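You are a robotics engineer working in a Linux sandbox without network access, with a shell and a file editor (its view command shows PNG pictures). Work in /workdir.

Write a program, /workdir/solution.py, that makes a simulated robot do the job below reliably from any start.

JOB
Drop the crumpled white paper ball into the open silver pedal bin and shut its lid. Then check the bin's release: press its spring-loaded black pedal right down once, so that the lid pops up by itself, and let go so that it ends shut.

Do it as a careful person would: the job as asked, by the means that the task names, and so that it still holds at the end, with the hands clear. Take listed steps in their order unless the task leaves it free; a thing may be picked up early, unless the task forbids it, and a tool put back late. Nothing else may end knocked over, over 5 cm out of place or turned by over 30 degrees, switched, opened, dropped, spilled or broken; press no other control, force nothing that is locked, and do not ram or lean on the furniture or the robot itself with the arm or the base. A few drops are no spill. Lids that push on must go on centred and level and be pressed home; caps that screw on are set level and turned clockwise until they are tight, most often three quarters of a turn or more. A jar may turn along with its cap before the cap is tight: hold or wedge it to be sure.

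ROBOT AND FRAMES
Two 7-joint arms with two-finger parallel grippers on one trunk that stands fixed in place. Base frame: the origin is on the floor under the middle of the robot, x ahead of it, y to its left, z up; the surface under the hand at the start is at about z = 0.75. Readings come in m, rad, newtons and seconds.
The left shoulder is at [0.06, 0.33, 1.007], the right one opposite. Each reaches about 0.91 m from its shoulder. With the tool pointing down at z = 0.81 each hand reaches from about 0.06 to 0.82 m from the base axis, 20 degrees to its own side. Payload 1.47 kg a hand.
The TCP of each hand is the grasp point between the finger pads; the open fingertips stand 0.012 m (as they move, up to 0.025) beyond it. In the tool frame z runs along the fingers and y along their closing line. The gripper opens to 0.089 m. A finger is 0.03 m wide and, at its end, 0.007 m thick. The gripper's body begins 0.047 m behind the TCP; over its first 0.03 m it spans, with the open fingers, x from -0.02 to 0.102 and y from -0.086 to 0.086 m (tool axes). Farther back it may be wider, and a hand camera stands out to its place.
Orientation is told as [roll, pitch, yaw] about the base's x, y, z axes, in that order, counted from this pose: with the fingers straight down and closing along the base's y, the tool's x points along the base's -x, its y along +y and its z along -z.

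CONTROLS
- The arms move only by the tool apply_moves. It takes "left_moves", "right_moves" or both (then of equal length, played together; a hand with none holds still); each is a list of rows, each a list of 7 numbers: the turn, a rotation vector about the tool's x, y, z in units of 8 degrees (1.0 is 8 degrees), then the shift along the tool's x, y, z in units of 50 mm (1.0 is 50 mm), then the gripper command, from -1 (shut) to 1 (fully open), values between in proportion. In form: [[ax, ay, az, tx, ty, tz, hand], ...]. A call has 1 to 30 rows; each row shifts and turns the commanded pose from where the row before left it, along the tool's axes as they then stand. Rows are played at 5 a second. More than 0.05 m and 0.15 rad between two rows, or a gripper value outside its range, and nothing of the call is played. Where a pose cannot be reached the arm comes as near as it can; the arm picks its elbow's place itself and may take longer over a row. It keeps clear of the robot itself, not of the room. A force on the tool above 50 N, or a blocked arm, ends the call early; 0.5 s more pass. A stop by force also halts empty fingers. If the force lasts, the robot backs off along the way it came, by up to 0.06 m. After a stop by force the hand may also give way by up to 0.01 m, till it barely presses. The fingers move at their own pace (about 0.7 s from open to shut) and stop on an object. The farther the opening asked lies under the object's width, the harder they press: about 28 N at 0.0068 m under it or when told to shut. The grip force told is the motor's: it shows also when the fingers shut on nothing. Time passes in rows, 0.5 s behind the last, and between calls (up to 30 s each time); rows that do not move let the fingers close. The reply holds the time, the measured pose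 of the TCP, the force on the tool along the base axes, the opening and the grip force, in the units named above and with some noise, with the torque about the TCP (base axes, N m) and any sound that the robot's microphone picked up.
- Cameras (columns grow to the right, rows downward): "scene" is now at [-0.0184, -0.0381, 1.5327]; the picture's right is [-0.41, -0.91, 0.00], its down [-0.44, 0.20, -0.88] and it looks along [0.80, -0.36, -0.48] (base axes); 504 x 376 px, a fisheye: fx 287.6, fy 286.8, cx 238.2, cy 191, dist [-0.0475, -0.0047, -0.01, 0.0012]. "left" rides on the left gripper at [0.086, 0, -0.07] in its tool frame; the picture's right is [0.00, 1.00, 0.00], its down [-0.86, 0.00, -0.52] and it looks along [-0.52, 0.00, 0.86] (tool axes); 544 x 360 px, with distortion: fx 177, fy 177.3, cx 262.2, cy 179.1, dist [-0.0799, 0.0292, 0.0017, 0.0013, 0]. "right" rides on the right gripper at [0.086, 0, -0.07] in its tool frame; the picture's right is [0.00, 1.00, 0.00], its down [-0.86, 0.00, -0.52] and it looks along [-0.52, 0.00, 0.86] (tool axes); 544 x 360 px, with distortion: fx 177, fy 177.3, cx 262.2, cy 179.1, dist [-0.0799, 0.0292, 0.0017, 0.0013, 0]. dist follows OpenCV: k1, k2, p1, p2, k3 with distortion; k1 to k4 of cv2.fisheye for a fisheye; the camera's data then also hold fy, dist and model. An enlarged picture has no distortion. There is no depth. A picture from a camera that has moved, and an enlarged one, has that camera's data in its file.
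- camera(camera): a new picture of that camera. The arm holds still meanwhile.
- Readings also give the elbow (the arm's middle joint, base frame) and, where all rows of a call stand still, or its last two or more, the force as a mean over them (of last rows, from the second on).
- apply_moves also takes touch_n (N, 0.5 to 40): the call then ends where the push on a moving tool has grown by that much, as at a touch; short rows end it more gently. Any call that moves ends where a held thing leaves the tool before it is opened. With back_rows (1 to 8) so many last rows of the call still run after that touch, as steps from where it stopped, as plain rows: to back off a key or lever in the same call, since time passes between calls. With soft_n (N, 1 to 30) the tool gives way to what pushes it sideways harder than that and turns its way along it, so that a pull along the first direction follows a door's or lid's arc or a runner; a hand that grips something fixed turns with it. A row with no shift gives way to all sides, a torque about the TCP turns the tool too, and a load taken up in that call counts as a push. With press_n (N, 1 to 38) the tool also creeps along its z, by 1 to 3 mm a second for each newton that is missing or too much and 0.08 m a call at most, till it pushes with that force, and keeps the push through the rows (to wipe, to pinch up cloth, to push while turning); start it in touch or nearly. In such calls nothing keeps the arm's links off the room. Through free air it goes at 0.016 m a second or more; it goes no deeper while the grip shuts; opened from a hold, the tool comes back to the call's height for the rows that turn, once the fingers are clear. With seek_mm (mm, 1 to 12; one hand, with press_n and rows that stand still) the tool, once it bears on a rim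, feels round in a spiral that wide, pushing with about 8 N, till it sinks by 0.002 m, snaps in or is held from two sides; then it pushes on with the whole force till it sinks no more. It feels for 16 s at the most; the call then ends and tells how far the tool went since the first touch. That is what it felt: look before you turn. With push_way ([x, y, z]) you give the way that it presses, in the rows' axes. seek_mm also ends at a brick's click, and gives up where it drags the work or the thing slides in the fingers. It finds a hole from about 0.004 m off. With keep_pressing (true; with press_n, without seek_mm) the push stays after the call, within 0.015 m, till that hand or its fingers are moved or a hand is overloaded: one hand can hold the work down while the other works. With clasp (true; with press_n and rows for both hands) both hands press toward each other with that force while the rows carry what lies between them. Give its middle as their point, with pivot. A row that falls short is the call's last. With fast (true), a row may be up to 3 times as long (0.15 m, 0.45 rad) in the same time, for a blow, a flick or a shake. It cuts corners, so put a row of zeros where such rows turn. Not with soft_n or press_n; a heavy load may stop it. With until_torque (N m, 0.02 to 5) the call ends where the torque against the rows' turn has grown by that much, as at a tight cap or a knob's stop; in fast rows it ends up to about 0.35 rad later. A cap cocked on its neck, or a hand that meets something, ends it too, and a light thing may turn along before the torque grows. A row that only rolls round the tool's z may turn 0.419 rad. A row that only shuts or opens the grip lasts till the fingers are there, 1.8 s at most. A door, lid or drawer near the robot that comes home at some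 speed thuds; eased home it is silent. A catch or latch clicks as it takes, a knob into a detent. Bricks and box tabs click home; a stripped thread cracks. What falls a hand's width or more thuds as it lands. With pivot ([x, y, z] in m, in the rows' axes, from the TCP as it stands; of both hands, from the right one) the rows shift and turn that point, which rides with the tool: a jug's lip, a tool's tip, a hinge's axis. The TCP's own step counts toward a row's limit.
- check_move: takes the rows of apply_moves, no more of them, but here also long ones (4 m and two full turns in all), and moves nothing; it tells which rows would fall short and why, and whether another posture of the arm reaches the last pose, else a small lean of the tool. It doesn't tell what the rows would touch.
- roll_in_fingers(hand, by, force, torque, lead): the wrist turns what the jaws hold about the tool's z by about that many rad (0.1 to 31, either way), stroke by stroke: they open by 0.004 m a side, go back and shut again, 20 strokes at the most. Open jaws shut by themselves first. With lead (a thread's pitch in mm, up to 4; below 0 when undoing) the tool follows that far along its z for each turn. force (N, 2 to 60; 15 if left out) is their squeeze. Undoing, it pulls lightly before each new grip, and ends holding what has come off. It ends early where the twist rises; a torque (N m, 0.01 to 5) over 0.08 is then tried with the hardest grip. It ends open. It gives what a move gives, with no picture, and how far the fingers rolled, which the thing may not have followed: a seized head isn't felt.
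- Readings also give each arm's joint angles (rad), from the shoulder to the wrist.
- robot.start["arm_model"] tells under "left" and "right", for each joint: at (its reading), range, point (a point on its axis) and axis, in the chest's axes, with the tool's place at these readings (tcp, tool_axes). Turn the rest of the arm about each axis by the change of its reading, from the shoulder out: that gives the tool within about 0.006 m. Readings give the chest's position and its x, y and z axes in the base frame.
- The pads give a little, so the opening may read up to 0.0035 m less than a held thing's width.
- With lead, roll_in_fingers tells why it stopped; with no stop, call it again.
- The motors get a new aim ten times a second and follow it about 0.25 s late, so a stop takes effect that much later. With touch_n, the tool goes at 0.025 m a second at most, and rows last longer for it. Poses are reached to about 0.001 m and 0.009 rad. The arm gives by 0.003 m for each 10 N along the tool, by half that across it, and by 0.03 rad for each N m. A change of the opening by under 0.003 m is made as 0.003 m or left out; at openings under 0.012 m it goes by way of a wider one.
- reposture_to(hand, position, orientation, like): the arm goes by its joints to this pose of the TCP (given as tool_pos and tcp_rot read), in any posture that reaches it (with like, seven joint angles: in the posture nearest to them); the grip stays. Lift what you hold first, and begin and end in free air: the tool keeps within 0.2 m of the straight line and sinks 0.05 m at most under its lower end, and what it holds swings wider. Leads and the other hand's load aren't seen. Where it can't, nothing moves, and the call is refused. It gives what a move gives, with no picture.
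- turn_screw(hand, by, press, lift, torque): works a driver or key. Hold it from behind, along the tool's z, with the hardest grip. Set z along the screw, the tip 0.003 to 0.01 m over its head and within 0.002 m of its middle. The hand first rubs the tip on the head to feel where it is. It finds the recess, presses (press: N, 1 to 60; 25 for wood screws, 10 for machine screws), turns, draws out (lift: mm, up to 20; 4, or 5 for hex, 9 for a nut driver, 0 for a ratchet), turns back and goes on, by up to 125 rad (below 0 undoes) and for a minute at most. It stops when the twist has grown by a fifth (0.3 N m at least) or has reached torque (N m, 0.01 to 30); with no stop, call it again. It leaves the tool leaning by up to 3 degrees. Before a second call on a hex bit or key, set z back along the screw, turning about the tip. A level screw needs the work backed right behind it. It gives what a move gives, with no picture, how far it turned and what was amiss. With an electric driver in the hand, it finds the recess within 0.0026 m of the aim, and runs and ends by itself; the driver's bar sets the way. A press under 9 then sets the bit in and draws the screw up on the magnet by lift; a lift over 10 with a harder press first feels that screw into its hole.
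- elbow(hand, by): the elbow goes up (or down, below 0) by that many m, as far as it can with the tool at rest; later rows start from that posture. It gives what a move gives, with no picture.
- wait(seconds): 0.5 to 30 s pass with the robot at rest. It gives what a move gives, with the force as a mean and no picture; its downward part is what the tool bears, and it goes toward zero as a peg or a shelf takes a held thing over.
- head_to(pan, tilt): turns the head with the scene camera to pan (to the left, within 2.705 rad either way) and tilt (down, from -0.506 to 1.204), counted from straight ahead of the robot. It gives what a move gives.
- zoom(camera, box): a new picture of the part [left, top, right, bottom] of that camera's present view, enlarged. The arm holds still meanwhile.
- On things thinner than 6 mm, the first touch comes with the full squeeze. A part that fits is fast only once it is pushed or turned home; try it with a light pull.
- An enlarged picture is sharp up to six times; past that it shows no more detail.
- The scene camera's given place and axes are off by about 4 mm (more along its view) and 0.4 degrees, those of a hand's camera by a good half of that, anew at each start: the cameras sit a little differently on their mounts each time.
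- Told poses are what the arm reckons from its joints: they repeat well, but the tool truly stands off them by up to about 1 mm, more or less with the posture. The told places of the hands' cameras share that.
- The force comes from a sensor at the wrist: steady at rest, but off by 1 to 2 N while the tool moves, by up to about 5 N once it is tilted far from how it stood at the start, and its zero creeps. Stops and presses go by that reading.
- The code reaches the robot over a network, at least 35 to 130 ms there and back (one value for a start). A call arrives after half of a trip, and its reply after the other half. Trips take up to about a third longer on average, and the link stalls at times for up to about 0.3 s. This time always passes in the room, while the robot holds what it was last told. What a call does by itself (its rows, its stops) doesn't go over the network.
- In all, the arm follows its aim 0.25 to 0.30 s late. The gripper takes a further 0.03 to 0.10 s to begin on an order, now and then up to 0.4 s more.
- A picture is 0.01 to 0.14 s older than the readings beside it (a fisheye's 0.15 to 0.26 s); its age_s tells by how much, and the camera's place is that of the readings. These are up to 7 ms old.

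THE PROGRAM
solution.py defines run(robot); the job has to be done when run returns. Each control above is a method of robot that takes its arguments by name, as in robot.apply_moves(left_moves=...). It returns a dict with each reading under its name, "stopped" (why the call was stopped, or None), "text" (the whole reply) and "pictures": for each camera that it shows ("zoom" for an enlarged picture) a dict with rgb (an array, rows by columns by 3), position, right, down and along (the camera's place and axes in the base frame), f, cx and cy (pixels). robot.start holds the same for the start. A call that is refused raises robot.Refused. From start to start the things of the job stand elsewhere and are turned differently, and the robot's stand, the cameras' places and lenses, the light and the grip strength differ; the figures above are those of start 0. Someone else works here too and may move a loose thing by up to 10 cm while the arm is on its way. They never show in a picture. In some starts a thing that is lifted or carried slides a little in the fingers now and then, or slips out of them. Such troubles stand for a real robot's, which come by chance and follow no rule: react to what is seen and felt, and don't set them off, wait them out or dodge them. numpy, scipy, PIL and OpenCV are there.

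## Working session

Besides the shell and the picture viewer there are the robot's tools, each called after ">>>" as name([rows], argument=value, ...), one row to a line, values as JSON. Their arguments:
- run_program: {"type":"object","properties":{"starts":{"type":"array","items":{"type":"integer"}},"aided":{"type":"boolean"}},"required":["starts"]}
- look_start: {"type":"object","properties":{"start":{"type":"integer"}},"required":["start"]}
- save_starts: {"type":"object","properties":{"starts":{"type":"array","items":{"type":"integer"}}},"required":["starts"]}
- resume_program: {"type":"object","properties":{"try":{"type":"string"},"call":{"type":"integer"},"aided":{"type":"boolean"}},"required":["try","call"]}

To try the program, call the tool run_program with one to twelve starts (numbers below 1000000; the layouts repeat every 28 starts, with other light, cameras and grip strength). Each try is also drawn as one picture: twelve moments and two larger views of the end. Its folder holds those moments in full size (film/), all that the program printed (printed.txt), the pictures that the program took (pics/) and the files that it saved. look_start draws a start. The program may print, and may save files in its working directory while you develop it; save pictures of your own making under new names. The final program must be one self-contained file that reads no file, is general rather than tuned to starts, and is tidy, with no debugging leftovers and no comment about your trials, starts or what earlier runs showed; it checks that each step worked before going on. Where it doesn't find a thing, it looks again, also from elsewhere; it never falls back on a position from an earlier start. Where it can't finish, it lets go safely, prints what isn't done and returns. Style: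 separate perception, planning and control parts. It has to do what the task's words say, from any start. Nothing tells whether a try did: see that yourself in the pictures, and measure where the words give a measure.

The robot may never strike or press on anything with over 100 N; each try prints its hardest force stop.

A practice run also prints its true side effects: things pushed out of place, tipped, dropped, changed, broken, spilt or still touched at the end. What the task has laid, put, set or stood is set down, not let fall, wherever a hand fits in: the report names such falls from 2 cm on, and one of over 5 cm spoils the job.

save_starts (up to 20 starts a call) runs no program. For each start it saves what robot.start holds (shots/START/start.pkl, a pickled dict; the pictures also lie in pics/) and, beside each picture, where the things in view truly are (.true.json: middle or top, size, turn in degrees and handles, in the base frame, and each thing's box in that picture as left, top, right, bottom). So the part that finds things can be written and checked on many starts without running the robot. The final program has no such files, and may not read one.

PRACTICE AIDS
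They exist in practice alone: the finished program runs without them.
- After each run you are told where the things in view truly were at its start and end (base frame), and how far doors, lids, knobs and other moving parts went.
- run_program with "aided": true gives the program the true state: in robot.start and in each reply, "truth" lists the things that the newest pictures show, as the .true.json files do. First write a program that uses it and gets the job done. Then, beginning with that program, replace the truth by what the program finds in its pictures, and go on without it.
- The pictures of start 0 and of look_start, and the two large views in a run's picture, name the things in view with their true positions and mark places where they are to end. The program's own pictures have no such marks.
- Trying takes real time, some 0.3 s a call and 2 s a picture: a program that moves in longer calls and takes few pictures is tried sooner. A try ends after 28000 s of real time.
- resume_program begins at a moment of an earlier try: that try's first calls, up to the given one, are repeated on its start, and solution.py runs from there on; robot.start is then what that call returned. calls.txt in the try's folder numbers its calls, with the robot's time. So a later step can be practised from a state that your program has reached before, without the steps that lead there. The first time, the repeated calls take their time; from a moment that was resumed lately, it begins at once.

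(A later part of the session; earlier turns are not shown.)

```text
truly, at the end (base frame, m): pedal bin lid middle [0.599, 0.201, 1.113], turned to -0.0 degrees (shut 0.0, open 94.0); pedal middle [0.485, 0.296, 0.789], turned to -0.0 degrees (shut 0.0, open 6.0)
truly, parts that move: pedal bin lid turns from 0 (shut) to 94 (open) degrees: 94 at the start, -0 to 94 on the way, -0 at the end; pedal turns from 0 (shut) to 6 (open) degrees: -0 at the start, -0 to 6.3 on the way, -0 at the end
3 [0.4544, 0.3059, 0.8971] F [0.3, -0.1, 0.1] gap 0.0 q [1.4, -1.54, -1.24, 2.71, -1.62, 1.36, -2.25]  {'ball': [0.551, 0.142, 0.787], ' lid': -0.0, 'edal': -0.0}
48 camera left try_pedal  {'ball': [0.551, 0.142, 0.787], ' lid': -0.0, 'edal': -0.0}
49 80.3 try_pedal/follow l 5 [0.4776, 0.3026, 0.8433] F [0.1, 0.1, 0.1] gap 0.0 q [1.47, -1.52, -1.45, 2.67, -1.82, 1.28, -2.2]  {'ball': [0.551, 0.142, 0.787], ' lid': -0.0, 'edal': -0.0}
50 camera left try_pedal  {'ball': [0.551, 0.142, 0.787], ' lid': -0.0, 'edal': -0.0}
51 85.8 try_pedal/shift l 24 [0.4779, 0.3026, 0.8026] F [-1.2, 0.7, 10.1] gap 0.0 q [1.47, -1.53, -1.6, 2.67, -1.97, 1.23, -2.18] {'heard': 'click'} {'ball': [0.551, 0.142, 0.787], ' lid': 46.5, 'edal': 4.4}
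52 89.9 try_pedal/shift l 26 [0.4779, 0.3028, 0.7942] F [0.0, -0.1, 3.3] gap 0.0 q [1.47, -1.54, -1.63, 2.67, -2.0, 1.22, -2.18] {'stopped': "stopped in row 17 (left hand): the force on the tool changed by as much as was asked; the commanded pose now lies on the row's line, as far along as the tool got", 'stopped in row 17 (left hand)': "the force on the tool changed by as much as was asked; the commanded pose now lies on the row's line, as far along as the tool got"} {'ball': [0.551, 0.142, 0.787], ' lid': 66.6, 'edal': 6.3}
53 camera scene try_pedal/read_lid  {'ball': [0.551, 0.142, 0.787], ' lid': 66.6, 'edal': 6.3}
54 zoom scene try_pedal/read_lid/close_up  {'ball': [0.551, 0.142, 0.787], ' lid': 66.6, 'edal': 6.3}
55 96.5 try_pedal/shift l 29 [0.4777, 0.3027, 0.8294] F [0.1, 0.2, -0.3] gap 0.0 q [1.47, -1.52, -1.5, 2.67, -1.87, 1.27, -2.19] {'heard': 'thud'} {'ball': [0.551, 0.142, 0.787], ' lid': -0.0, 'edal': -0.0}
56 98.7 try_pedal/follow l 8 [0.4514, 0.3064, 0.896] F [0.3, 0.2, 0.0] gap 0.0 q [1.39, -1.52, -1.24, 2.72, -1.61, 1.35, -2.24]  {'ball': [0.551, 0.142, 0.787], ' lid': -0.0, 'edal': -0.0}
57 check every row is in reach
58 104.9 try_pedal/rest/follow l 16 [0.281, 0.4815, 1.2293] F [0.0, -0.3, 0.0] gap 0.0 q [1.11, -0.99, -0.56, 1.67, -0.62, 2.27, -2.2]  {'ball': [0.551, 0.142, 0.787], ' lid': -0.0, 'edal': -0.0}
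59 106.3 try_pedal/rest/set_gap l 1 [0.281, 0.481, 1.2295] F [-0.2, -0.4, -0.1] gap 0.0889 q [1.11, -0.99, -0.56, 1.67, -0.62, 2.27, -2.2]  {'ball': [0.551, 0.142, 0.787], ' lid': -0.0, 'edal': -0.0}
60 camera scene try_pedal/read_lid  {'ball': [0.551, 0.142, 0.787], ' lid': -0.0, 'edal': -0.0}
61 zoom scene try_pedal/read_lid/close_up  {'ball': [0.551, 0.142, 0.787], ' lid': -0.0, 'edal': -0.0}
cpu 17.984721593

start 18: the program ran to its end; ended at 99 s after 61 calls; force stops 0; side effects: none; picture: runs/008_start18/film.png
truly, at the start (base frame, m): paper ball middle [0.493, -0.479, 0.763], turned -117.0 degrees; pedal bin lid middle [0.613, -0.195, 1.224], turned to 94.0 degrees (shut 0.0, open 94.0); pedal middle [0.385, -0.004, 0.789], turned to -0.0 degrees (shut 0.0, open 6.0)
truly, at the end (base frame, m): paper ball middle [0.454, -0.031, 0.786], turned -135.0 degrees; pedal bin lid middle [0.499, -0.099, 1.113], turned to -0.0 degrees (shut 0.0, open 94.0); pedal middle [0.385, -0.004, 0.789], turned to -0.0 degrees (shut 0.0, open 6.0)
truly, parts that move: pedal bin lid turns from 0 (shut) to 94 (open) degrees: 94 at the start, -0 to 94 on the way, -0 at the end; pedal turns from 0 (shut) to 6 (open) degrees: -0 at the start, -0 to 6.3 on the way, -0 at the end
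8, 0.0281, 0.8858] F [0.3, -1.0, 0.0] gap 0.0 q [0.96, 0.21, 0.26, 2.12, -0.8, 1.21, -0.84]  {'ball': [0.454, -0.031, 0.786], ' lid': -0.0, 'edal': -0.0}
48 camera right try_pedal  {'ball': [0.454, -0.031, 0.786], ' lid': -0.0, 'edal': -0.0}
49 73.8 try_pedal/follow r 5 [0.374, 0.0055, 0.8433] F [0.0, -0.2, -0.3] gap 0.0 q [0.91, 0.27, 0.21, 2.18, -0.9, 1.07, -0.8]  {'ball': [0.454, -0.031, 0.786], ' lid': -0.0, 'edal': -0.0}
50 camera right try_pedal  {'ball': [0.454, -0.031, 0.786], ' lid': -0.0, 'edal': -0.0}
51 79.3 try_pedal/shift r 24 [0.3741, 0.0062, 0.8019] F [-1.1, -3.7, 9.9] gap 0.0 q [0.92, 0.37, 0.2, 2.17, -0.97, 1.03, -0.7] {'heard': 'click'} {'ball': [0.454, -0.031, 0.786], ' lid': 48.0, 'edal': 4.6}
52 83.0 try_pedal/shift r 26 [0.3739, 0.0068, 0.7941] F [0.5, -1.1, 2.6] gap 0.0 q [0.92, 0.39, 0.2, 2.17, -0.98, 1.02, -0.68] {'stopped': "stopped in row 16 (right hand): the force on the tool changed by as much as was asked; the commanded pose now lies on the row's line, as far along as the tool got", 'stopped in row 16 (right hand)': "the force on the tool changed by as much as was asked; the commanded pose now lies on the row's line, as far along as the tool got"} {'ball': [0.454, -0.031, 0.786], ' lid': 66.3, 'edal': 6.3}
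53 camera scene try_pedal/read_lid  {'ball': [0.454, -0.031, 0.786], ' lid': 66.2, 'edal': 6.3}
54 zoom scene try_pedal/read_lid/close_up  {'ball': [0.454, -0.031, 0.786], ' lid': 66.2, 'edal': 6.3}
55 89.5 try_pedal/shift r 29 [0.3734, 0.0063, 0.8322] F [-0.1, 0.4, -0.1] gap 0.0 q [0.91, 0.29, 0.22, 2.18, -0.93, 1.06, -0.76] {'heard': 'thud'} {'ball': [0.454, -0.031, 0.786], ' lid': -0.0, 'edal': -0.0}
56 91.3 try_pedal/follow r 6 [0.3408, 0.0291, 0.8882] F [-0.1, -0.4, -0.1] gap 0.0 q [0.95, 0.2, 0.28, 2.12, -0.8, 1.2, -0.84]  {'ball': [0.454, -0.031, 0.786], ' lid': -0.0, 'edal': -0.0}
57 check every row is in reach
58 97.0 try_pedal/rest/follow r 22 [0.2782, -0.4806, 1.23] F [0.3, 0.1, -0.2] gap 0.0 q [0.76, -0.83, -0.56, 1.71, -0.48, 2.12, -2.44]  {'ball': [0.454, -0.031, 0.786], ' lid': -0.0, 'edal': -0.0}
59 98.6 try_pedal/rest/set_gap r 1 [0.2784, -0.4809, 1.2301] F [0.3, 0.0, -0.1] gap 0.0888 q [0.76, -0.82, -0.56, 1.71, -0.47, 2.12, -2.44]  {'ball': [0.454, -0.031, 0.786], ' lid': -0.0, 'edal': -0.0}
60 camera scene try_pedal/read_lid  {'ball': [0.454, -0.031, 0.786], ' lid': -0.0, 'edal': -0.0}
61 zoom scene try_pedal/read_lid/close_up  {'ball': [0.454, -0.031, 0.786], ' lid': -0.0, 'edal': -0.0}
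cpu 13.71424154

start 19: the program ran to its end; ended at 99 s after 61 calls; force stops 0; side effects: none; picture: runs/008_start19/film.png
truly, at the start (base frame, m): paper ball middle [0.294, -0.049, 0.763], turned -115.0 degrees; pedal bin lid middle [0.663, -0.045, 1.224], turned to 94.0 degrees (shut 0.0, open 94.0); pedal middle [0.435, 0.146, 0.789], turned to -0.0 degrees (shut 0.0, open 6.0)
truly, at the end (base frame, m): pedal bin lid middle [0.549, 0.051, 1.113], turned to -0.0 degrees (shut 0.0, open 94.0); pedal middle [0.435, 0.146, 0.789], turned to -0.0 degrees (shut 0.0, open 6.0)
truly, parts that move: pedal bin lid turns from 0 (shut) to 94 (open) degrees: 94 at the start, -0 to 94 on the way, -0 at the end; pedal turns from 0 (shut) to 6 (open) degrees: -0 at the start, -0 to 6.3 on the way, -0 at the end
al/follow l 17 [0.4089, 0.1664, 0.8963] F [0.2, -0.3, 0.2] gap 0.0 q [1.72, -1.42, -1.24, 2.68, -1.44, 1.24, -2.53]  {'ball': [0.616, 0.07, 0.787], ' lid': -0.0, 'edal': -0.0}
48 camera left try_pedal  {'ball': [0.616, 0.07, 0.787], ' lid': -0.0, 'edal': -0.0}
49 74.0 try_pedal/follow l 5 [0.4305, 0.1507, 0.8425] F [0.1, 0.1, 0.4] gap 0.0 q [1.82, -1.41, -1.46, 2.63, -1.64, 1.14, -2.47]  {'ball': [0.616, 0.07, 0.787], ' lid': -0.0, 'edal': -0.0}
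50 camera left try_pedal  {'ball': [0.616, 0.07, 0.787], ' lid': -0.0, 'edal': -0.0}
51 79.4 try_pedal/shift l 24 [0.4311, 0.1506, 0.8005] F [-0.9, 1.7, 9.3] gap 0.0 q [1.83, -1.42, -1.61, 2.63, -1.79, 1.09, -2.44] {'heard': 'click'} {'ball': [0.616, 0.07, 0.787], ' lid': 51.9, 'edal': 4.9}
52 83.0 try_pedal/shift l 26 [0.4313, 0.1504, 0.7943] F [-0.5, 0.7, 3.1] gap 0.0 q [1.84, -1.41, -1.63, 2.63, -1.82, 1.07, -2.43] {'stopped': "stopped in row 15 (left hand): the force on the tool changed by as much as was asked; the commanded pose now lies on the row's line, as far along as the tool got", 'stopped in row 15 (left hand)': "the force on the tool changed by as much as was asked; the commanded pose now lies on the row's line, as far along as the tool got"} {'ball': [0.616, 0.07, 0.787], ' lid': 66.6, 'edal': 6.3}
53 camera scene try_pedal/read_lid  {'ball': [0.616, 0.07, 0.787], ' lid': 66.6, 'edal': 6.3}
54 zoom scene try_pedal/read_lid/close_up  {'ball': [0.616, 0.07, 0.787], ' lid': 66.6, 'edal': 6.3}
55 89.3 try_pedal/shift l 28 [0.4303, 0.1511, 0.8301] F [0.1, -0.1, 0.0] gap 0.0 q [1.82, -1.4, -1.5, 2.64, -1.69, 1.12, -2.45] {'heard': 'thud'} {'ball': [0.616, 0.07, 0.787], ' lid': -0.0, 'edal': -0.0}
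56 91.5 try_pedal/follow l 8 [0.4119, 0.1673, 0.8974] F [0.1, -0.1, 0.2] gap 0.0 q [1.7, -1.4, -1.25, 2.68, -1.44, 1.2, -2.53]  {'ball': [0.616, 0.07, 0.787], ' lid': -0.0, 'edal': -0.0}
57 check every row is in reach
58 97.8 try_pedal/rest/follow l 18 [0.2818, 0.478, 1.2318] F [-0.2, -0.1, 0.1] gap 0.0 q [1.09, -0.97, -0.56, 1.67, -0.61, 2.26, -2.21]  {'ball': [0.616, 0.07, 0.787], ' lid': -0.0, 'edal': -0.0}
59 99.2 try_pedal/rest/set_gap l 1 [0.2823, 0.4784, 1.2317] F [0.0, 0.4, 0.2] gap 0.0889 q [1.09, -0.96, -0.56, 1.66, -0.61, 2.27, -2.21]  {'ball': [0.616, 0.07, 0.787], ' lid': -0.0, 'edal': -0.0}
60 camera scene try_pedal/read_lid  {'ball': [0.616, 0.07, 0.787], ' lid': -0.0, 'edal': -0.0}
61 zoom scene try_pedal/read_lid/close_up  {'ball': [0.616, 0.07, 0.787], ' lid': -0.0, 'edal': -0.0}
cpu 15.268864922

start 21: the program crashed; ended at 24 s after 23 calls; force stops 0; side effects: none; picture: runs/008_start21/film.png
truly, at the start (base frame, m): paper ball middle [0.62, -0.172, 0.763], turned -104.0 degrees; pedal bin lid middle [0.663, 0.055, 1.224], turned to 94.0 degrees (shut 0.0, open 94.0); pedal middle [0.435, 0.246, 0.789], turned to -0.0 degrees (shut 0.0, open 6.0)
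truly, at the end (base frame, m): paper ball middle [0.615, -0.178, 0.762], turned -70.0 degrees; pedal bin lid middle [0.663, 0.055, 1.224], turned to 94.0 degrees (shut 0.0, open 94.0); pedal middle [0.435, 0.246, 0.789], turned to -0.0 degrees (shut 0.0, open 6.0); pedal bin middle [0.55, 0.15, 0.922], turned -130.0 degrees
truly, parts that move: pedal bin lid turns from 0 (shut) to 94 (open) degrees: 94 at the start, 94 to 94 on the way, 94 at the end; pedal turns from 0 (shut) to 6 (open) degrees: -0 at the start, -0 to -0 on the way, -0 at the end
-0.65, 2.32, -2.14]  {'ball': [0.62, -0.172, 0.763], ' lid': 94.0, 'edal': -0.0}
15 check every row is in reach
16 15.9 bin_the_ball/pick/follow r 16 [0.6191, -0.1718, 0.8687] F [0.0, 0.1, 0.2] gap 0.0888 q [0.82, 0.56, -0.66, 1.69, 0.4, 1.03, -1.97]  {'ball': [0.62, -0.172, 0.763], ' lid': 94.0, 'edal': -0.0}
17 camera right bin_the_ball/pick  {'ball': [0.62, -0.172, 0.763], ' lid': 94.0, 'edal': -0.0}
18 18.1 bin_the_ball/pick/follow r 4 [0.6206, -0.1712, 0.8223] F [-0.2, 0.0, 0.2] gap 0.0888 q [0.81, 0.64, -0.64, 1.72, 0.46, 0.94, -2.0]  {'ball': [0.62, -0.172, 0.763], ' lid': 94.0, 'edal': -0.0}
19 camera right bin_the_ball/pick  {'ball': [0.62, -0.172, 0.763], ' lid': 94.0, 'edal': -0.0}
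20 20.6 bin_the_ball/pick/follow r 9 [0.62, -0.1729, 0.7779] F [-0.4, 0.5, 0.0] gap 0.0888 q [0.77, 0.71, -0.58, 1.74, 0.5, 0.85, -2.04]  {'ball': [0.62, -0.172, 0.763], ' lid': 94.0, 'edal': -0.0}
21 camera right bin_the_ball/pick  {'ball': [0.62, -0.172, 0.763], ' lid': 94.0, 'edal': -0.0}
22 22.4 bin_the_ball/pick/set_gap r 1 [0.6213, -0.1697, 0.7869] F [-4.2, 2.9, 13.5] gap 0.0319 q [0.78, 0.7, -0.59, 1.72, 0.49, 0.87, -2.02]  {'ball': [0.62, -0.172, 0.763], ' lid': 94.0, 'edal': -0.0}
23 23.6 bin_the_ball/pick/follow r 4 [0.6185, -0.1754, 0.8199] F [-0.3, 0.2, 0.2] gap 0.0 q [0.81, 0.64, -0.64, 1.73, 0.46, 0.93, -2.01] {'stopped': 'stopped in row 4 (right hand): the held thing left the tool; the commanded pose is now the measured one', 'stopped in row 4 (right hand)': 'the held thing left the tool; the commanded pose is now the measured one'} {'ball': [0.615, -0.178, 0.762], ' lid': 94.0, 'edal': -0.0}
cpu 4.338792619
Traceback (most recent call last):
  File "solution.py", line 724, in _run
    try: _real_run(spy)
         ~~~~~~~~~^^^^^
  File "solution.py", line 690, in run
    job.bin_the_ball()
    ~~~~~~~~~~~~~~~~^^
  File "solution.py", line 650, in bin_the_ball
    hand = self.pick(ball)
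  File "solution.py", line 634, in pick
    hand.follow([lift], 0.012)
    ~~~~~~~~~~~^^^^^^^^^^^^^^^
  File "solution.py", line 516, in follow
    raise Blocked(f"the {self.side} arm {stopped or 'fell short of its aim'}")
<run_path>.Blocked: the right arm stopped in row 4 (right hand): the held thing left the tool; the commanded pose is now the measured one

start 26: the program crashed; ended at 25 s after 25 calls; force stops 0; side effects: none; picture: runs/008_start26/film.png
truly, at the start (base frame, m): paper ball middle [0.552, -0.082, 0.763], turned -37.0 degrees; pedal bin lid middle [0.763, 0.055, 1.224], turned to 94.0 degrees (shut 0.0, open 94.0); pedal middle [0.535, 0.246, 0.789], turned to -0.0 degrees (shut 0.0, open 6.0)
truly, at the end (base frame, m): paper ball middle [0.547, -0.068, 0.762], turned -6.0 degrees; pedal bin lid middle [0.763, 0.055, 1.224], turned to 94.0 degrees (shut 0.0, open 94.0); pedal middle [0.535, 0.246, 0.789], turned to -0.0 degrees (shut 0.0, open 6.0); pedal bin middle [0.65, 0.15, 0.922], turned -130.0 degrees
truly, parts that move: pedal bin lid turns from 0 (shut) to 94 (open) degrees: 94 at the start, 94 to 94 on the way, 94 at the end; pedal turns from 0 (shut) to 6 (open) degrees: -0 at the start, -0 to -0 on the way, -0 at the end
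id': 94.0, 'edal': -0.0}
18 16.5 bin_the_ball/pick/follow r 4 [0.552, -0.0815, 0.8231] F [-0.1, 0.5, 0.3] gap 0.0887 q [0.92, 0.5, -0.5, 1.88, 0.31, 0.84, -1.74]  {'ball': [0.552, -0.082, 0.763], ' lid': 94.0, 'edal': -0.0}
19 camera right bin_the_ball/pick  {'ball': [0.552, -0.082, 0.763], ' lid': 94.0, 'edal': -0.0}
20 19.1 bin_the_ball/pick/follow r 10 [0.5521, -0.0826, 0.7783] F [-0.2, 0.0, 0.4] gap 0.0887 q [0.9, 0.58, -0.48, 1.89, 0.38, 0.75, -1.78]  {'ball': [0.552, -0.082, 0.763], ' lid': 94.0, 'edal': -0.0}
21 camera right bin_the_ball/pick  {'ball': [0.552, -0.082, 0.763], ' lid': 94.0, 'edal': -0.0}
22 20.6 bin_the_ball/pick/set_gap r 1 [0.5529, -0.0823, 0.7817] F [-1.7, -1.0, 6.1] gap 0.0471 q [0.91, 0.58, -0.48, 1.89, 0.37, 0.75, -1.78]  {'ball': [0.552, -0.082, 0.763], ' lid': 94.0, 'edal': -0.0}
23 22.0 bin_the_ball/pick/follow r 4 [0.5512, -0.0818, 0.8251] F [-0.5, 0.1, -0.1] gap 0.0441 q [0.92, 0.49, -0.5, 1.88, 0.31, 0.85, -1.73]  {'ball': [0.55, -0.081, 0.806], ' lid': 94.0, 'edal': -0.0}
24 check every row is in reach
25 25.4 bin_the_ball/drop/follow r 24 [0.512, -0.0609, 1.0292] F [0.0, 0.4, -0.2] gap 0.0 q [0.96, -0.01, -0.49, 1.95, 0.22, 0.99, -1.51] {'stopped': 'stopped in row 10 (right hand): the held thing left the tool; the commanded pose is now the measured one', 'heard': 'thud', 'stopped in row 10 (right hand)': 'the held thing left the tool; the commanded pose is now the measured one'} {'ball': [0.548, -0.068, 0.762], ' lid': 94.0, 'edal': -0.0}
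cpu 5.562519524
Traceback (most recent call last):
  File "solution.py", line 724, in _run
    try: _real_run(spy)
         ~~~~~~~~~^^^^^
  File "solution.py", line 690, in run
    job.bin_the_ball()
    ~~~~~~~~~~~~~~~~^^
  File "solution.py", line 651, in bin_the_ball
    if hand is None or not self.drop(hand):
                           ~~~~~~~~~^^^^^^
  File "solution.py", line 639, in drop
    hand.follow(self.plan([hand], Planner.to_drop)[1], 0.028)
    ~~~~~~~~~~~^^^^^^^^^^^^^^^^^^^^^^^^^^^^^^^^^^^^^^^^^^^^^^
  File "solution.py", line 516, in follow
    raise Blocked(f"the {self.side} arm {stopped or 'fell short of its aim'}")
<run_path>.Blocked: the right arm stopped in row 10 (right hand): the held thing left the tool; the commanded pose is now the measured one
```

```bash
cd /workdir && ls && cat build.sh && cat src/a_head.py && cat src/b_stub.py
```

```text
__pycache__
build.sh
camlib.py
dbg1.py
kin.py
lib0.py
meas.py
mont.py
ov.py
pics
pr.sh
runs
sheet.py
shots
simplan.py
solution.py
src
start0
t1.py
t2.py
tab.py
v
#!/bin/sh
cd /workdir/src
case $1 in
 stub) cat a_head.py b_stub.py c_plan.py d_ctl.py z_dev.py;;
 dev) cat a_head.py b_see.py c_plan.py d_ctl.py z_dev.py $2;;
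 final) cat a_head.py b_see.py c_plan.py d_ctl.py;;
esac > ../solution.py
python3 -m py_compile ../solution.py
"""Drop the paper ball into the pedal bin, ease the lid shut, and try the pedal once.

Perception fits the outline of the bin to the pictures and finds the ball as a white blob.
Planning draws many candidate paths and rates them with a model of the arms and the bin.
Control plays the best path and checks every step by sight or by feel before it goes on.
Lengths are in metres and angles in radians, in the base frame unless said otherwise.
"""
from dataclasses import dataclass, replace

import cv2
import numpy as np
from scipy import ndimage, optimize
from scipy.spatial.transform import Rotation

UP = np.array([0.0, 0.0, 1.0])
SIDES = ("left", "right")
TABLE_Z = 0.75

# The bin, in its own frame: from the middle of its foot, x towards the pedal, z up.
BIN_RADIUS = 0.125
BIN_HEIGHT = 0.345
HINGE = np.array([-0.125, 0.0, 0.349])
PEDAL_MIDDLE = np.array([0.151, 0.0, 0.039])
PEDAL_HALF = np.array([0.025, 0.045, 0.005])
PEDAL_TRAVEL = 0.031

# The lid, in its own frame: from the hinge, x towards the tab, z out of its top.
LID_MIDDLE = 0.126
LID_RADIUS = 0.127
LID_DOME = 0.028
TAB_MIDDLE = np.array([0.2625, 0.0, 0.004])
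TAB_HALF = np.array([0.0135, 0.038, 0.003])

BALL_RADIUS = 0.025
BALL_HEIGHT = 0.018

# The gripper, in the tool frame.
FULL_GAP = 0.089
FINGER_HALF_WIDTH = 0.015
CAMERA_PLACE = np.array([0.086, 0.0, -0.07])
CAMERA_LOOK = np.array([-0.52, 0.0, 0.854])
TOOL_DOWN = np.diag([-1.0, 1.0, -1.0])


class Failure(Exception):
    """A step of the job cannot be done."""


# ---------------------------------------------------------------------------- geometry

def length(vectors):
    return np.linalg.norm(vectors, axis=-1)


def unit(vectors):
    return vectors / np.maximum(length(vectors), 1e-12)[..., None]


def turn(axis, angles):
    """Rotation matrices about the "x", "y" or "z" axis."""
    vectors = np.multiply.outer(angles, np.eye(3)["xyz".index(axis)])
    return Rotation.from_rotvec(vectors).as_matrix()


def turn_between(start, end):
    """Rotation vectors from one orientation to another, in the axes of the first."""
    return Rotation.from_matrix(np.swapaxes(start, -1, -2) @ end).as_rotvec()


def rotate(rotations, vectors):
    return (rotations @ np.asarray(vectors, float)[..., None])[..., 0]


def fingertip_reach(gap):
    """How far the fingertips stand beyond the TCP at an opening."""
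    return 0.025 - 0.013 * (gap / FULL_GAP) ** 2


@dataclass(frozen=True)
class Bin:
    """Where the bin stands, which way its pedal points and how far its lid is open."""
    foot: np.ndarray
    yaw: float
    lid: float

    @property
    def axes(self):
        return turn("z", self.yaw)

    @property
    def mouth(self):
        return self.foot + BIN_HEIGHT * UP

    @property
    def lid_axes(self):
        return self.axes @ turn("y", -self.lid)

    def on_body(self, points):
        return self.foot + points @ self.axes.T

    def on_lid(self, points):
        return self.on_body(HINGE) + points @ self.lid_axes.T


class View:
    def __init__(self,p):
        self.p=p; self.position=np.array(p['position']); self.focal=p['f']; self.grey=p['rgb'][...,0]
    def project(self,P):
        p=self.p; d=P-p['position']; x,y,z=d@p['right'],d@p['down'],d@p['along']; k=p['dist']
        r=np.hypot(x,y)+1e-12; th=np.arctan2(r,z); td=th*(1+k[0]*th**2+k[1]*th**4+k[2]*th**6+k[3]*th**8)
        return np.array([p['cx']+p['f']*td*x/r,p['cy']+p['fy']*td*y/r])
TRUTH={}
@dataclass
class Ball:
    place: np.ndarray
    def width_across(s,y): return 0*y+0.04
def locate_bin(view):
    yaw=np.radians(140); piv=np.array(TRUTH['pedal bin lid']['pivot'])
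    return Bin(np.round((piv-turn('z',yaw)@HINGE)/0.05)*0.05,yaw,np.radians(94))
def refine_bin(b,views): return b
def lid_angle(b,view): return np.radians(TRUTH['pedal bin lid']['now'])
def locate_ball(b,views,near=None): return Ball(np.array(TRUTH['paper ball']['centre'][:2]+[0.768]))
def ball_inside(b,view): return length((np.array(TRUTH['paper ball']['centre'])-b.foot)[:2])<0.12
```

```bash
cd /workdir && cat src/c_plan.py
```

```text
# ---------------------------------------------------------------------------- planning

CANDIDATES = 1500
CLUTTER_HEIGHT = 0.13
CAGE_GAP = 0.048
HOVER = 0.09


class ArmModel:
    """Kinematics of one arm and a cover of spheres for it, for many postures at once."""

    def __init__(self, start, side):
        model = start["arm_model"][side]
        chest = np.array(start["chest position"])
        self.reference = np.array(model["at"])
        self.low, self.high = np.array(model["range"]).T
        self.points = np.array(model["point"]) + chest
        self.axes = unit(np.array(model["axis"]))
        self.tcp = np.array(model["tcp"]) + chest
        self.tool = Rotation.from_matrix(np.array(model["tool_axes"]).T).as_matrix()
        self.skews = np.array([np.cross(np.eye(3), axis) for axis in self.axes])
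        self.shoulder = self.points[0]
        self.outward = 1.0 if side == "left" else -1.0
        self.rest = self.reference.copy()
        self.rest[0] += 0.6 * self.outward * self.axes[0, 2]

    def forward(self, joints):
        """The tool's place and axes, and a point on each joint's axis with its direction."""
        change = (joints - self.reference)[..., None, None]
        turns = (np.eye(3) + np.sin(change) * self.skews
                 + (1 - np.cos(change)) * (self.skews @ self.skews))
        rotation, shift = np.tile(np.eye(3), (len(joints), 1, 1)), np.zeros(3)
        points, axes = [], []
        for i in range(7):
            points.append(rotation @ self.points[i] + shift)
            axes.append(rotation @ self.axes[i])
            rotation = rotation @ turns[:, i]
            shift = points[-1] - rotation @ self.points[i]
        return (rotation @ self.tcp + shift, rotation @ self.tool,
                np.stack(points, 1), np.stack(axes, 1))

    def track(self, joints, place, rotation):
        """The least change of the joints that takes the tool to a pose nearby."""
        for _ in range(2):
            now, axes_now, points, axes = self.forward(joints)
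            twist = 0.5 * np.cross(axes_now, rotation, axis=1).sum(2)
            error = np.concatenate([place - now, twist], 1)
            columns = np.concatenate([np.cross(axes, now[:, None] - points), axes], 2)
            normal = np.swapaxes(columns, 1, 2) @ columns + 1e-4 * np.eye(6)
            change = (columns @ np.linalg.solve(normal, error[..., None]))[..., 0]
            joints = joints + np.clip(change, -0.3, 0.3)
        return joints, length(error[:, :3]) + 0.2 * length(twist)

    def spheres(self, joints, gap):
        """Middles and radii of the spheres round the "fingers", the "hand" and the "links"."""
        place, rotation, points, axes = self.forward(joints)
        tip, half = fingertip_reach(gap), gap / 2
        fingers = [(x, y * (half + 0.0035), tip - z, 0.004)
                   for x in (-0.011, 0.011) for y in (-1, 1) for z in (0.004, 0.024)]
        hand = [(0, y * (half + out), z, 0.018)
                for y in (-1, 1) for out, z in ((0.018, tip - 0.055), (0.026, -0.062))]
        hand += [(0, -0.02, -0.068, 0.022), (0, 0.02, -0.068, 0.022), (0.086, 0, -0.078, 0.024),
                 (0, -0.014, -0.104, 0.037), (0, 0.014, -0.104, 0.037), (0.06, 0, -0.11, 0.015),
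                 (0, 0, -0.145, 0.047), (0, 0, -0.195, 0.047)]
        cover = {}
        for name, rows in (("fingers", np.array(fingers)), ("hand", np.array(hand))):
            cover[name] = place[:, None] + rows[:, :3] @ np.swapaxes(rotation, 1, 2), rows[:, 3]
        elbow, wrist = points[:, 3], points[:, 4]
        forearm = axes[:, 4] * np.sum((wrist - elbow) * axes[:, 4], 1, keepdims=True)
        bow = self.outward * axes[:, 5]
        links = [(place - 0.245 * rotation[:, :, 2], 0.052), (wrist, 0.052),
                 (wrist + 0.065 * bow, 0.05), (wrist - 0.25 * forearm + 0.075 * bow, 0.045),
                 (wrist - 0.45 * forearm + 0.02 * bow, 0.058), (wrist - 0.7 * forearm, 0.055),
                 (wrist - 0.95 * forearm, 0.06), (elbow, 0.08),
                 ((points[:, 1] + points[:, 2]) / 2, 0.07)]
        cover["links"] = np.stack([m for m, _ in links], 1), np.array([r for _, r in links])
        return cover

    def strain(self, joints):
        """How near each posture is to a joint's end, or to a straight or folded elbow."""
        room = np.minimum(joints - self.low, self.high - joints).min(1)
        return np.minimum(room, np.minimum(joints[:, 3] - 0.45, 2.95 - joints[:, 3]))


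def distance_outside(excess):
    """Signed distance to a solid, from how far a point lies beyond each of its bounds."""
    return length(np.maximum(excess, 0)) + np.minimum(excess.max(-1), 0)


def distances_to_bin(bin_, points):
    """Distances from points to the bin's body, its lid and its pedal."""
    body = (points - bin_.foot) @ bin_.axes
    lid = (points - bin_.on_body(HINGE)) @ bin_.lid_axes
    radial = np.hypot(lid[..., 0] - LID_MIDDLE, lid[..., 1])
    dome = LID_DOME * np.sqrt(np.maximum(1 - (radial / LID_RADIUS) ** 2, 0.1))
    can = np.stack([length(body[..., :2]) - BIN_RADIUS, body[..., 2] - BIN_HEIGHT], -1)
    disc = np.stack([radial - LID_RADIUS, np.maximum(-lid[..., 2], lid[..., 2] - dome)], -1)
    tab = np.abs(lid - TAB_MIDDLE) - TAB_HALF
    return {"body": distance_outside(can),
            "lid": np.minimum(distance_outside(disc), distance_outside(tab)),
            "pedal": distance_outside(np.abs(body - PEDAL_MIDDLE) - PEDAL_HALF)}


@dataclass
class Stop:
    """A pose on a path; while planning, one pose for each candidate path."""
    name: str
    place: np.ndarray
    rotation: np.ndarray
    gap: float
    lid: float = None
    near: tuple = ()

    def backed(self, name, distance):
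        return replace(self, name=name, place=self.place - distance * self.rotation[..., 2])

    def raised(self, name, height):
        return replace(self, name=name, place=self.place + height * UP)


class Planner:
    """Draws candidate paths for one arm from its present posture, and ranks those that are clear."""

    MARGINS = {"fingers": 0.006, "hand": 0.01, "links": 0.02}

    def __init__(self, model, joints, other_arm, bin_, random):
        self.model, self.joints, self.bin, self.random = model, joints, bin_, random
        self.other_arm = other_arm
        place, rotation, _, _ = model.forward(joints[None])
        self.here = Stop("here", place[0], rotation[0], FULL_GAP)

    def draw(self, low, high):
        return self.random.uniform(low, high, CANDIDATES)

    def draw_degrees(self, low, high):
        return np.radians(self.draw(low, high))

    def stray(self, place):
        """Random offsets from a place, on the whole upwards and towards the robot."""
        inward = self.draw(0, 0.2)[:, None] * unit(self.model.shoulder + 0.4 * UP - place)
        return self.draw(0, 1)[:, None] * (inward + self.random.normal(0, 0.1, (CANDIDATES, 3)))

    def detours(self, end):
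        """Two random stops on the way to another, some of them turning the long way round."""
        twist = self.random.choice([0, 0, -2 * np.pi, 2 * np.pi], CANDIDATES)
        whole = turn_between(self.here.rotation, end.rotation)
        stops = []
        for share in (1 / 3, 2 / 3):
            place = self.here.place + share * (end.place - self.here.place)
            wobble = self.draw(0, 1)[:, None] * self.random.normal(0, 0.2, (CANDIDATES, 3))
            rotation = (self.here.rotation @ Rotation.from_rotvec(share * whole + wobble).as_matrix()
                        @ turn("z", share * twist))
            stops.append(Stop("approach", place + self.stray(place), rotation, end.gap))
        return stops

    def clearance(self, joints, stop, bin_):
        """The least room that each posture leaves beyond the margins, and a price for crowding."""
        least, crowding = np.inf, 0.0
        for part, (middles, radii) in self.model.spheres(joints, stop.gap).items():
            gaps = distances_to_bin(bin_, middles)
            gaps["table"] = middles[..., 2] - bin_.foot[2] - CLUTTER_HEIGHT * (part == "links")
            gaps["mast"] = length(middles[..., :2] - [-0.11, 0.0]) - 0.05
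            if part != "fingers":
                others, other_radii = self.other_arm
                gaps["arm"] = (length(middles[:, :, None] - others) - other_radii).min(2)
            for name, gap in gaps.items():
                if name in stop.near and (part == "fingers" or name == "pedal"):
                    continue
                room = (gap - radii).min(1) - self.MARGINS[part]
                least = np.minimum(least, room)
                crowding = crowding + np.exp(-np.maximum(room, 0) / 0.015)
        return least, crowding

    def rank(self, stops, price=0.0):
        """The paths through these stops that are clear and within reach, the best first."""
        shape = (CANDIDATES,)
        price = np.broadcast_to(price, shape).astype(float)
        alive = np.flatnonzero(np.isfinite(price))
        joints = np.tile(self.joints, (len(alive), 1))
        stops = [replace(s, place=np.broadcast_to(s.place, shape + (3,)),
                         rotation=np.broadcast_to(s.rotation, shape + (3, 3)))
                 for s in [self.here] + stops]
        lid = self.bin.lid
        start_room = self.clearance(self.joints[None], replace(stops[1], near=()), self.bin)[0][0]
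        least_room = min(0.0, start_room - 0.002)
        least_strain = min(0.08, self.model.strain(self.joints[None])[0] - 0.02)
        for start, end in zip(stops, stops[1:]):
            if not len(alive):
                return []
            lid_before, lid = lid, lid if end.lid is None else end.lid
            shift, swing = end.place - start.place, turn_between(start.rotation, end.rotation)
            span = length(shift) + 0.15 * length(swing)
            price = price + span
            steps = int(max(span[alive].max() / 0.035, abs(lid - lid_before) / 0.15)) + 1
            for share in np.arange(1, steps + 1) / steps:
                if not len(alive):
                    return []
                rotation = start.rotation[alive] @ Rotation.from_rotvec(share * swing[alive]).as_matrix()
                moved, error = self.model.track(
                    joints, start.place[alive] + share * shift[alive], rotation)
                bin_ = replace(self.bin, lid=lid_before + share * (lid - lid_before))
                room, crowding = self.clearance(moved, end, bin_)
                strain = self.model.strain(moved)
                effort = length(moved - joints)
                price[alive] += 0.1 * effort + (span[alive] / steps) * (
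                    6 * crowding + 8 * np.exp(-np.maximum(strain, 0) / 0.15))
                good = (room > least_room) & (strain > least_strain) & (error < 0.01)
                alive, joints = alive[good], moved[good]
            least_room = 0.0
        return [[replace(s, place=s.place[i], rotation=s.rotation[i]) for s in stops[1:]]
                for i in alive[np.argsort(price[alive])]]

    def by_way_of_detours(self, stops, price=0.0):
        return self.rank(self.detours(stops[0]) + stops, price)

    def to_rest(self):
        """Paths to the resting posture, beside the robot and out of the head's view of the bin."""
        stops = []
        for share in (0.15, 0.4, 0.7, 1.0):
            posture = self.joints + share * (self.model.rest - self.joints)
            place, rotation, _, _ = self.model.forward(posture[None])
            place = place + (1 - share) * self.stray(place)
            stops.append(Stop("approach", place, rotation, FULL_GAP))
        return self.rank(stops)

    def grasp_stops(self, ball, yaw, lean):
        """Above the ball, round it with the fingertips just off the table, and above it again."""
        rotation = turn("z", yaw) @ turn("y", lean) @ TOOL_DOWN
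        height = (fingertip_reach(0) * np.cos(lean) + FINGER_HALF_WIDTH * np.abs(np.sin(lean))
                  + 0.003)
        beyond = (height - BALL_HEIGHT) / np.cos(lean)
        place = ball.place - beyond[..., None] * rotation[..., 2]
        grasp = Stop("grasp", place, rotation, FULL_GAP, near=("table",))
        return [grasp.backed("approach", HOVER), grasp, grasp.backed("lift", 0.05)]

    def to_ball(self, ball):
        """Paths to a grasp, closing across the ball where it is narrow."""
        yaw = self.draw_degrees(-180, 180)
        lean = self.draw_degrees(-45, 45) * (self.draw(0, 1) < 0.6)
        price = 2.0 * np.abs(lean) + 40 * ball.width_across(yaw)
        return self.by_way_of_detours(self.grasp_stops(ball, yaw, lean), price)

    def over_mouth(self):
        """Poses just over the bin's opening from which the hand's camera sees its floor."""
        away = self.bin.foot - self.model.shoulder
        heading = np.arctan2(away[1], away[0]) + self.draw_degrees(-35, 35)
        rotation = (turn("z", heading) @ turn("y", -self.draw_degrees(0, 60)) @ TOOL_DOWN
                    @ turn("z", np.pi + self.draw_degrees(-70, 70)))
        offset = np.stack([self.draw(0, 0.03), self.draw(-0.02, 0.02),
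                           BIN_HEIGHT + self.draw(0.04, 0.07)], 1)
        place = self.bin.on_body(offset)
        camera = place + rotation @ CAMERA_PLACE
        aside = length((camera - self.bin.foot)[:, :2])
        squint = np.arccos(np.sum(unit(self.bin.foot - camera) * (rotation @ CAMERA_LOOK), 1))
        price = np.where((aside < 0.085) & (squint < 0.55), 10 * length(offset[:, :2]), np.inf)
        return Stop("approach", place, rotation, FULL_GAP), price

    def to_look_inside(self):
        stop, price = self.over_mouth()
        return self.by_way_of_detours([stop], price)

    def to_drop(self):
        """Paths that carry the ball low towards the bin, then up and over its opening."""
        drop, price = self.over_mouth()
        stops = self.detours(drop)
        outward = self.here.place - self.bin.foot
        heading = np.arctan2(outward[1], outward[0]) + self.draw_degrees(-40, 40)
        for stop, lowest, highest in zip(stops, (0.08, BIN_HEIGHT), (0.3, BIN_HEIGHT + 0.1)):
            radius = self.draw(0.15, 0.32)
            stop.place = self.bin.foot + np.stack(
                [radius * np.cos(heading), radius * np.sin(heading), self.draw(lowest, highest)], 1)
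            price = price + 2 * radius
        return self.rank(stops + [drop], price)

    def to_shut_lid(self):
        """Paths that take the tab loosely between the fingers and lead it down its arc."""
        side = np.sign((self.bin.foot - self.model.shoulder) @ self.bin.axes[:, 1])
        swings = self.draw_degrees(0, 35), self.draw_degrees(0, 80)
        dips = self.draw_degrees(-10, 10), self.draw_degrees(0, 28)
        lags = self.draw_degrees(-12, 12), self.draw_degrees(0, 30)
        across = np.array([[1.0, 0, 0], [0, 0, side], [0, -side, 0]])
        corner = np.array([-FINGER_HALF_WIDTH, side * CAGE_GAP / 2, fingertip_reach(CAGE_GAP)])
        angles = np.append(np.linspace(self.bin.lid, 0.14, 9), [0.0])
        stops = []
        for angle in angles:
            share = 1 - angle / self.bin.lid
            swing, dip, lag = (first + share * (last - first) for first, last in (swings, dips, lags))
            bin_ = replace(self.bin, lid=angle)
            rotation = (bin_.lid_axes @ turn("y", -lag) @ across
                        @ turn("y", -swing) @ turn("x", -side * dip))
            depth = np.interp(angle, [0.15, 0.6], [0.263, 0.252])
            slack = np.interp(angle, [0.0, 0.14], [0.022, 0.018])
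            anchor = bin_.on_lid(np.array([depth, -side * 0.012, -slack]))
            stops.append(Stop("lead" if angle > 0.1 else "land", anchor - rotation @ corner,
                              rotation, CAGE_GAP, angle, near=("lid", "body")))
        stops[0].name = "straddle"
        ready = replace(stops[0].backed("approach", 0.085), near=())
        return self.by_way_of_detours([ready] + stops + [stops[-1].backed("leave", 0.07)])

    def to_pedal(self):
        """Paths that set the shut fingertips over the pedal and push it straight down."""
        lean = self.draw_degrees(20, 50)
        heading = self.bin.yaw + self.draw_degrees(-35, 35)
        flip = self.random.choice([0, np.pi], CANDIDATES)
        rotation = turn("z", heading) @ turn("y", lean) @ TOOL_DOWN @ turn("z", flip)
        edge = np.stack([-FINGER_HALF_WIDTH * np.cos(flip), 0 * flip, fingertip_reach(0) + 0 * flip], 1)
        spot = self.bin.on_body(PEDAL_MIDDLE + [0.009, 0, PEDAL_HALF[2]])
        touch = Stop("touch", spot - rotate(rotation, edge), rotation, 0.0, near=("pedal",))
        ready = touch.raised("ready", 0.02)
        above = replace(ready.backed("approach", 0.06), near=())
        down = replace(touch.raised("press", -PEDAL_TRAVEL), lid=1.25, near=("pedal", "table"))
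        price = 1.0 * np.abs(heading - self.bin.yaw) + 1.0 * np.abs(lean - 0.5)
        return self.by_way_of_detours([above, ready, touch, down], price)
```

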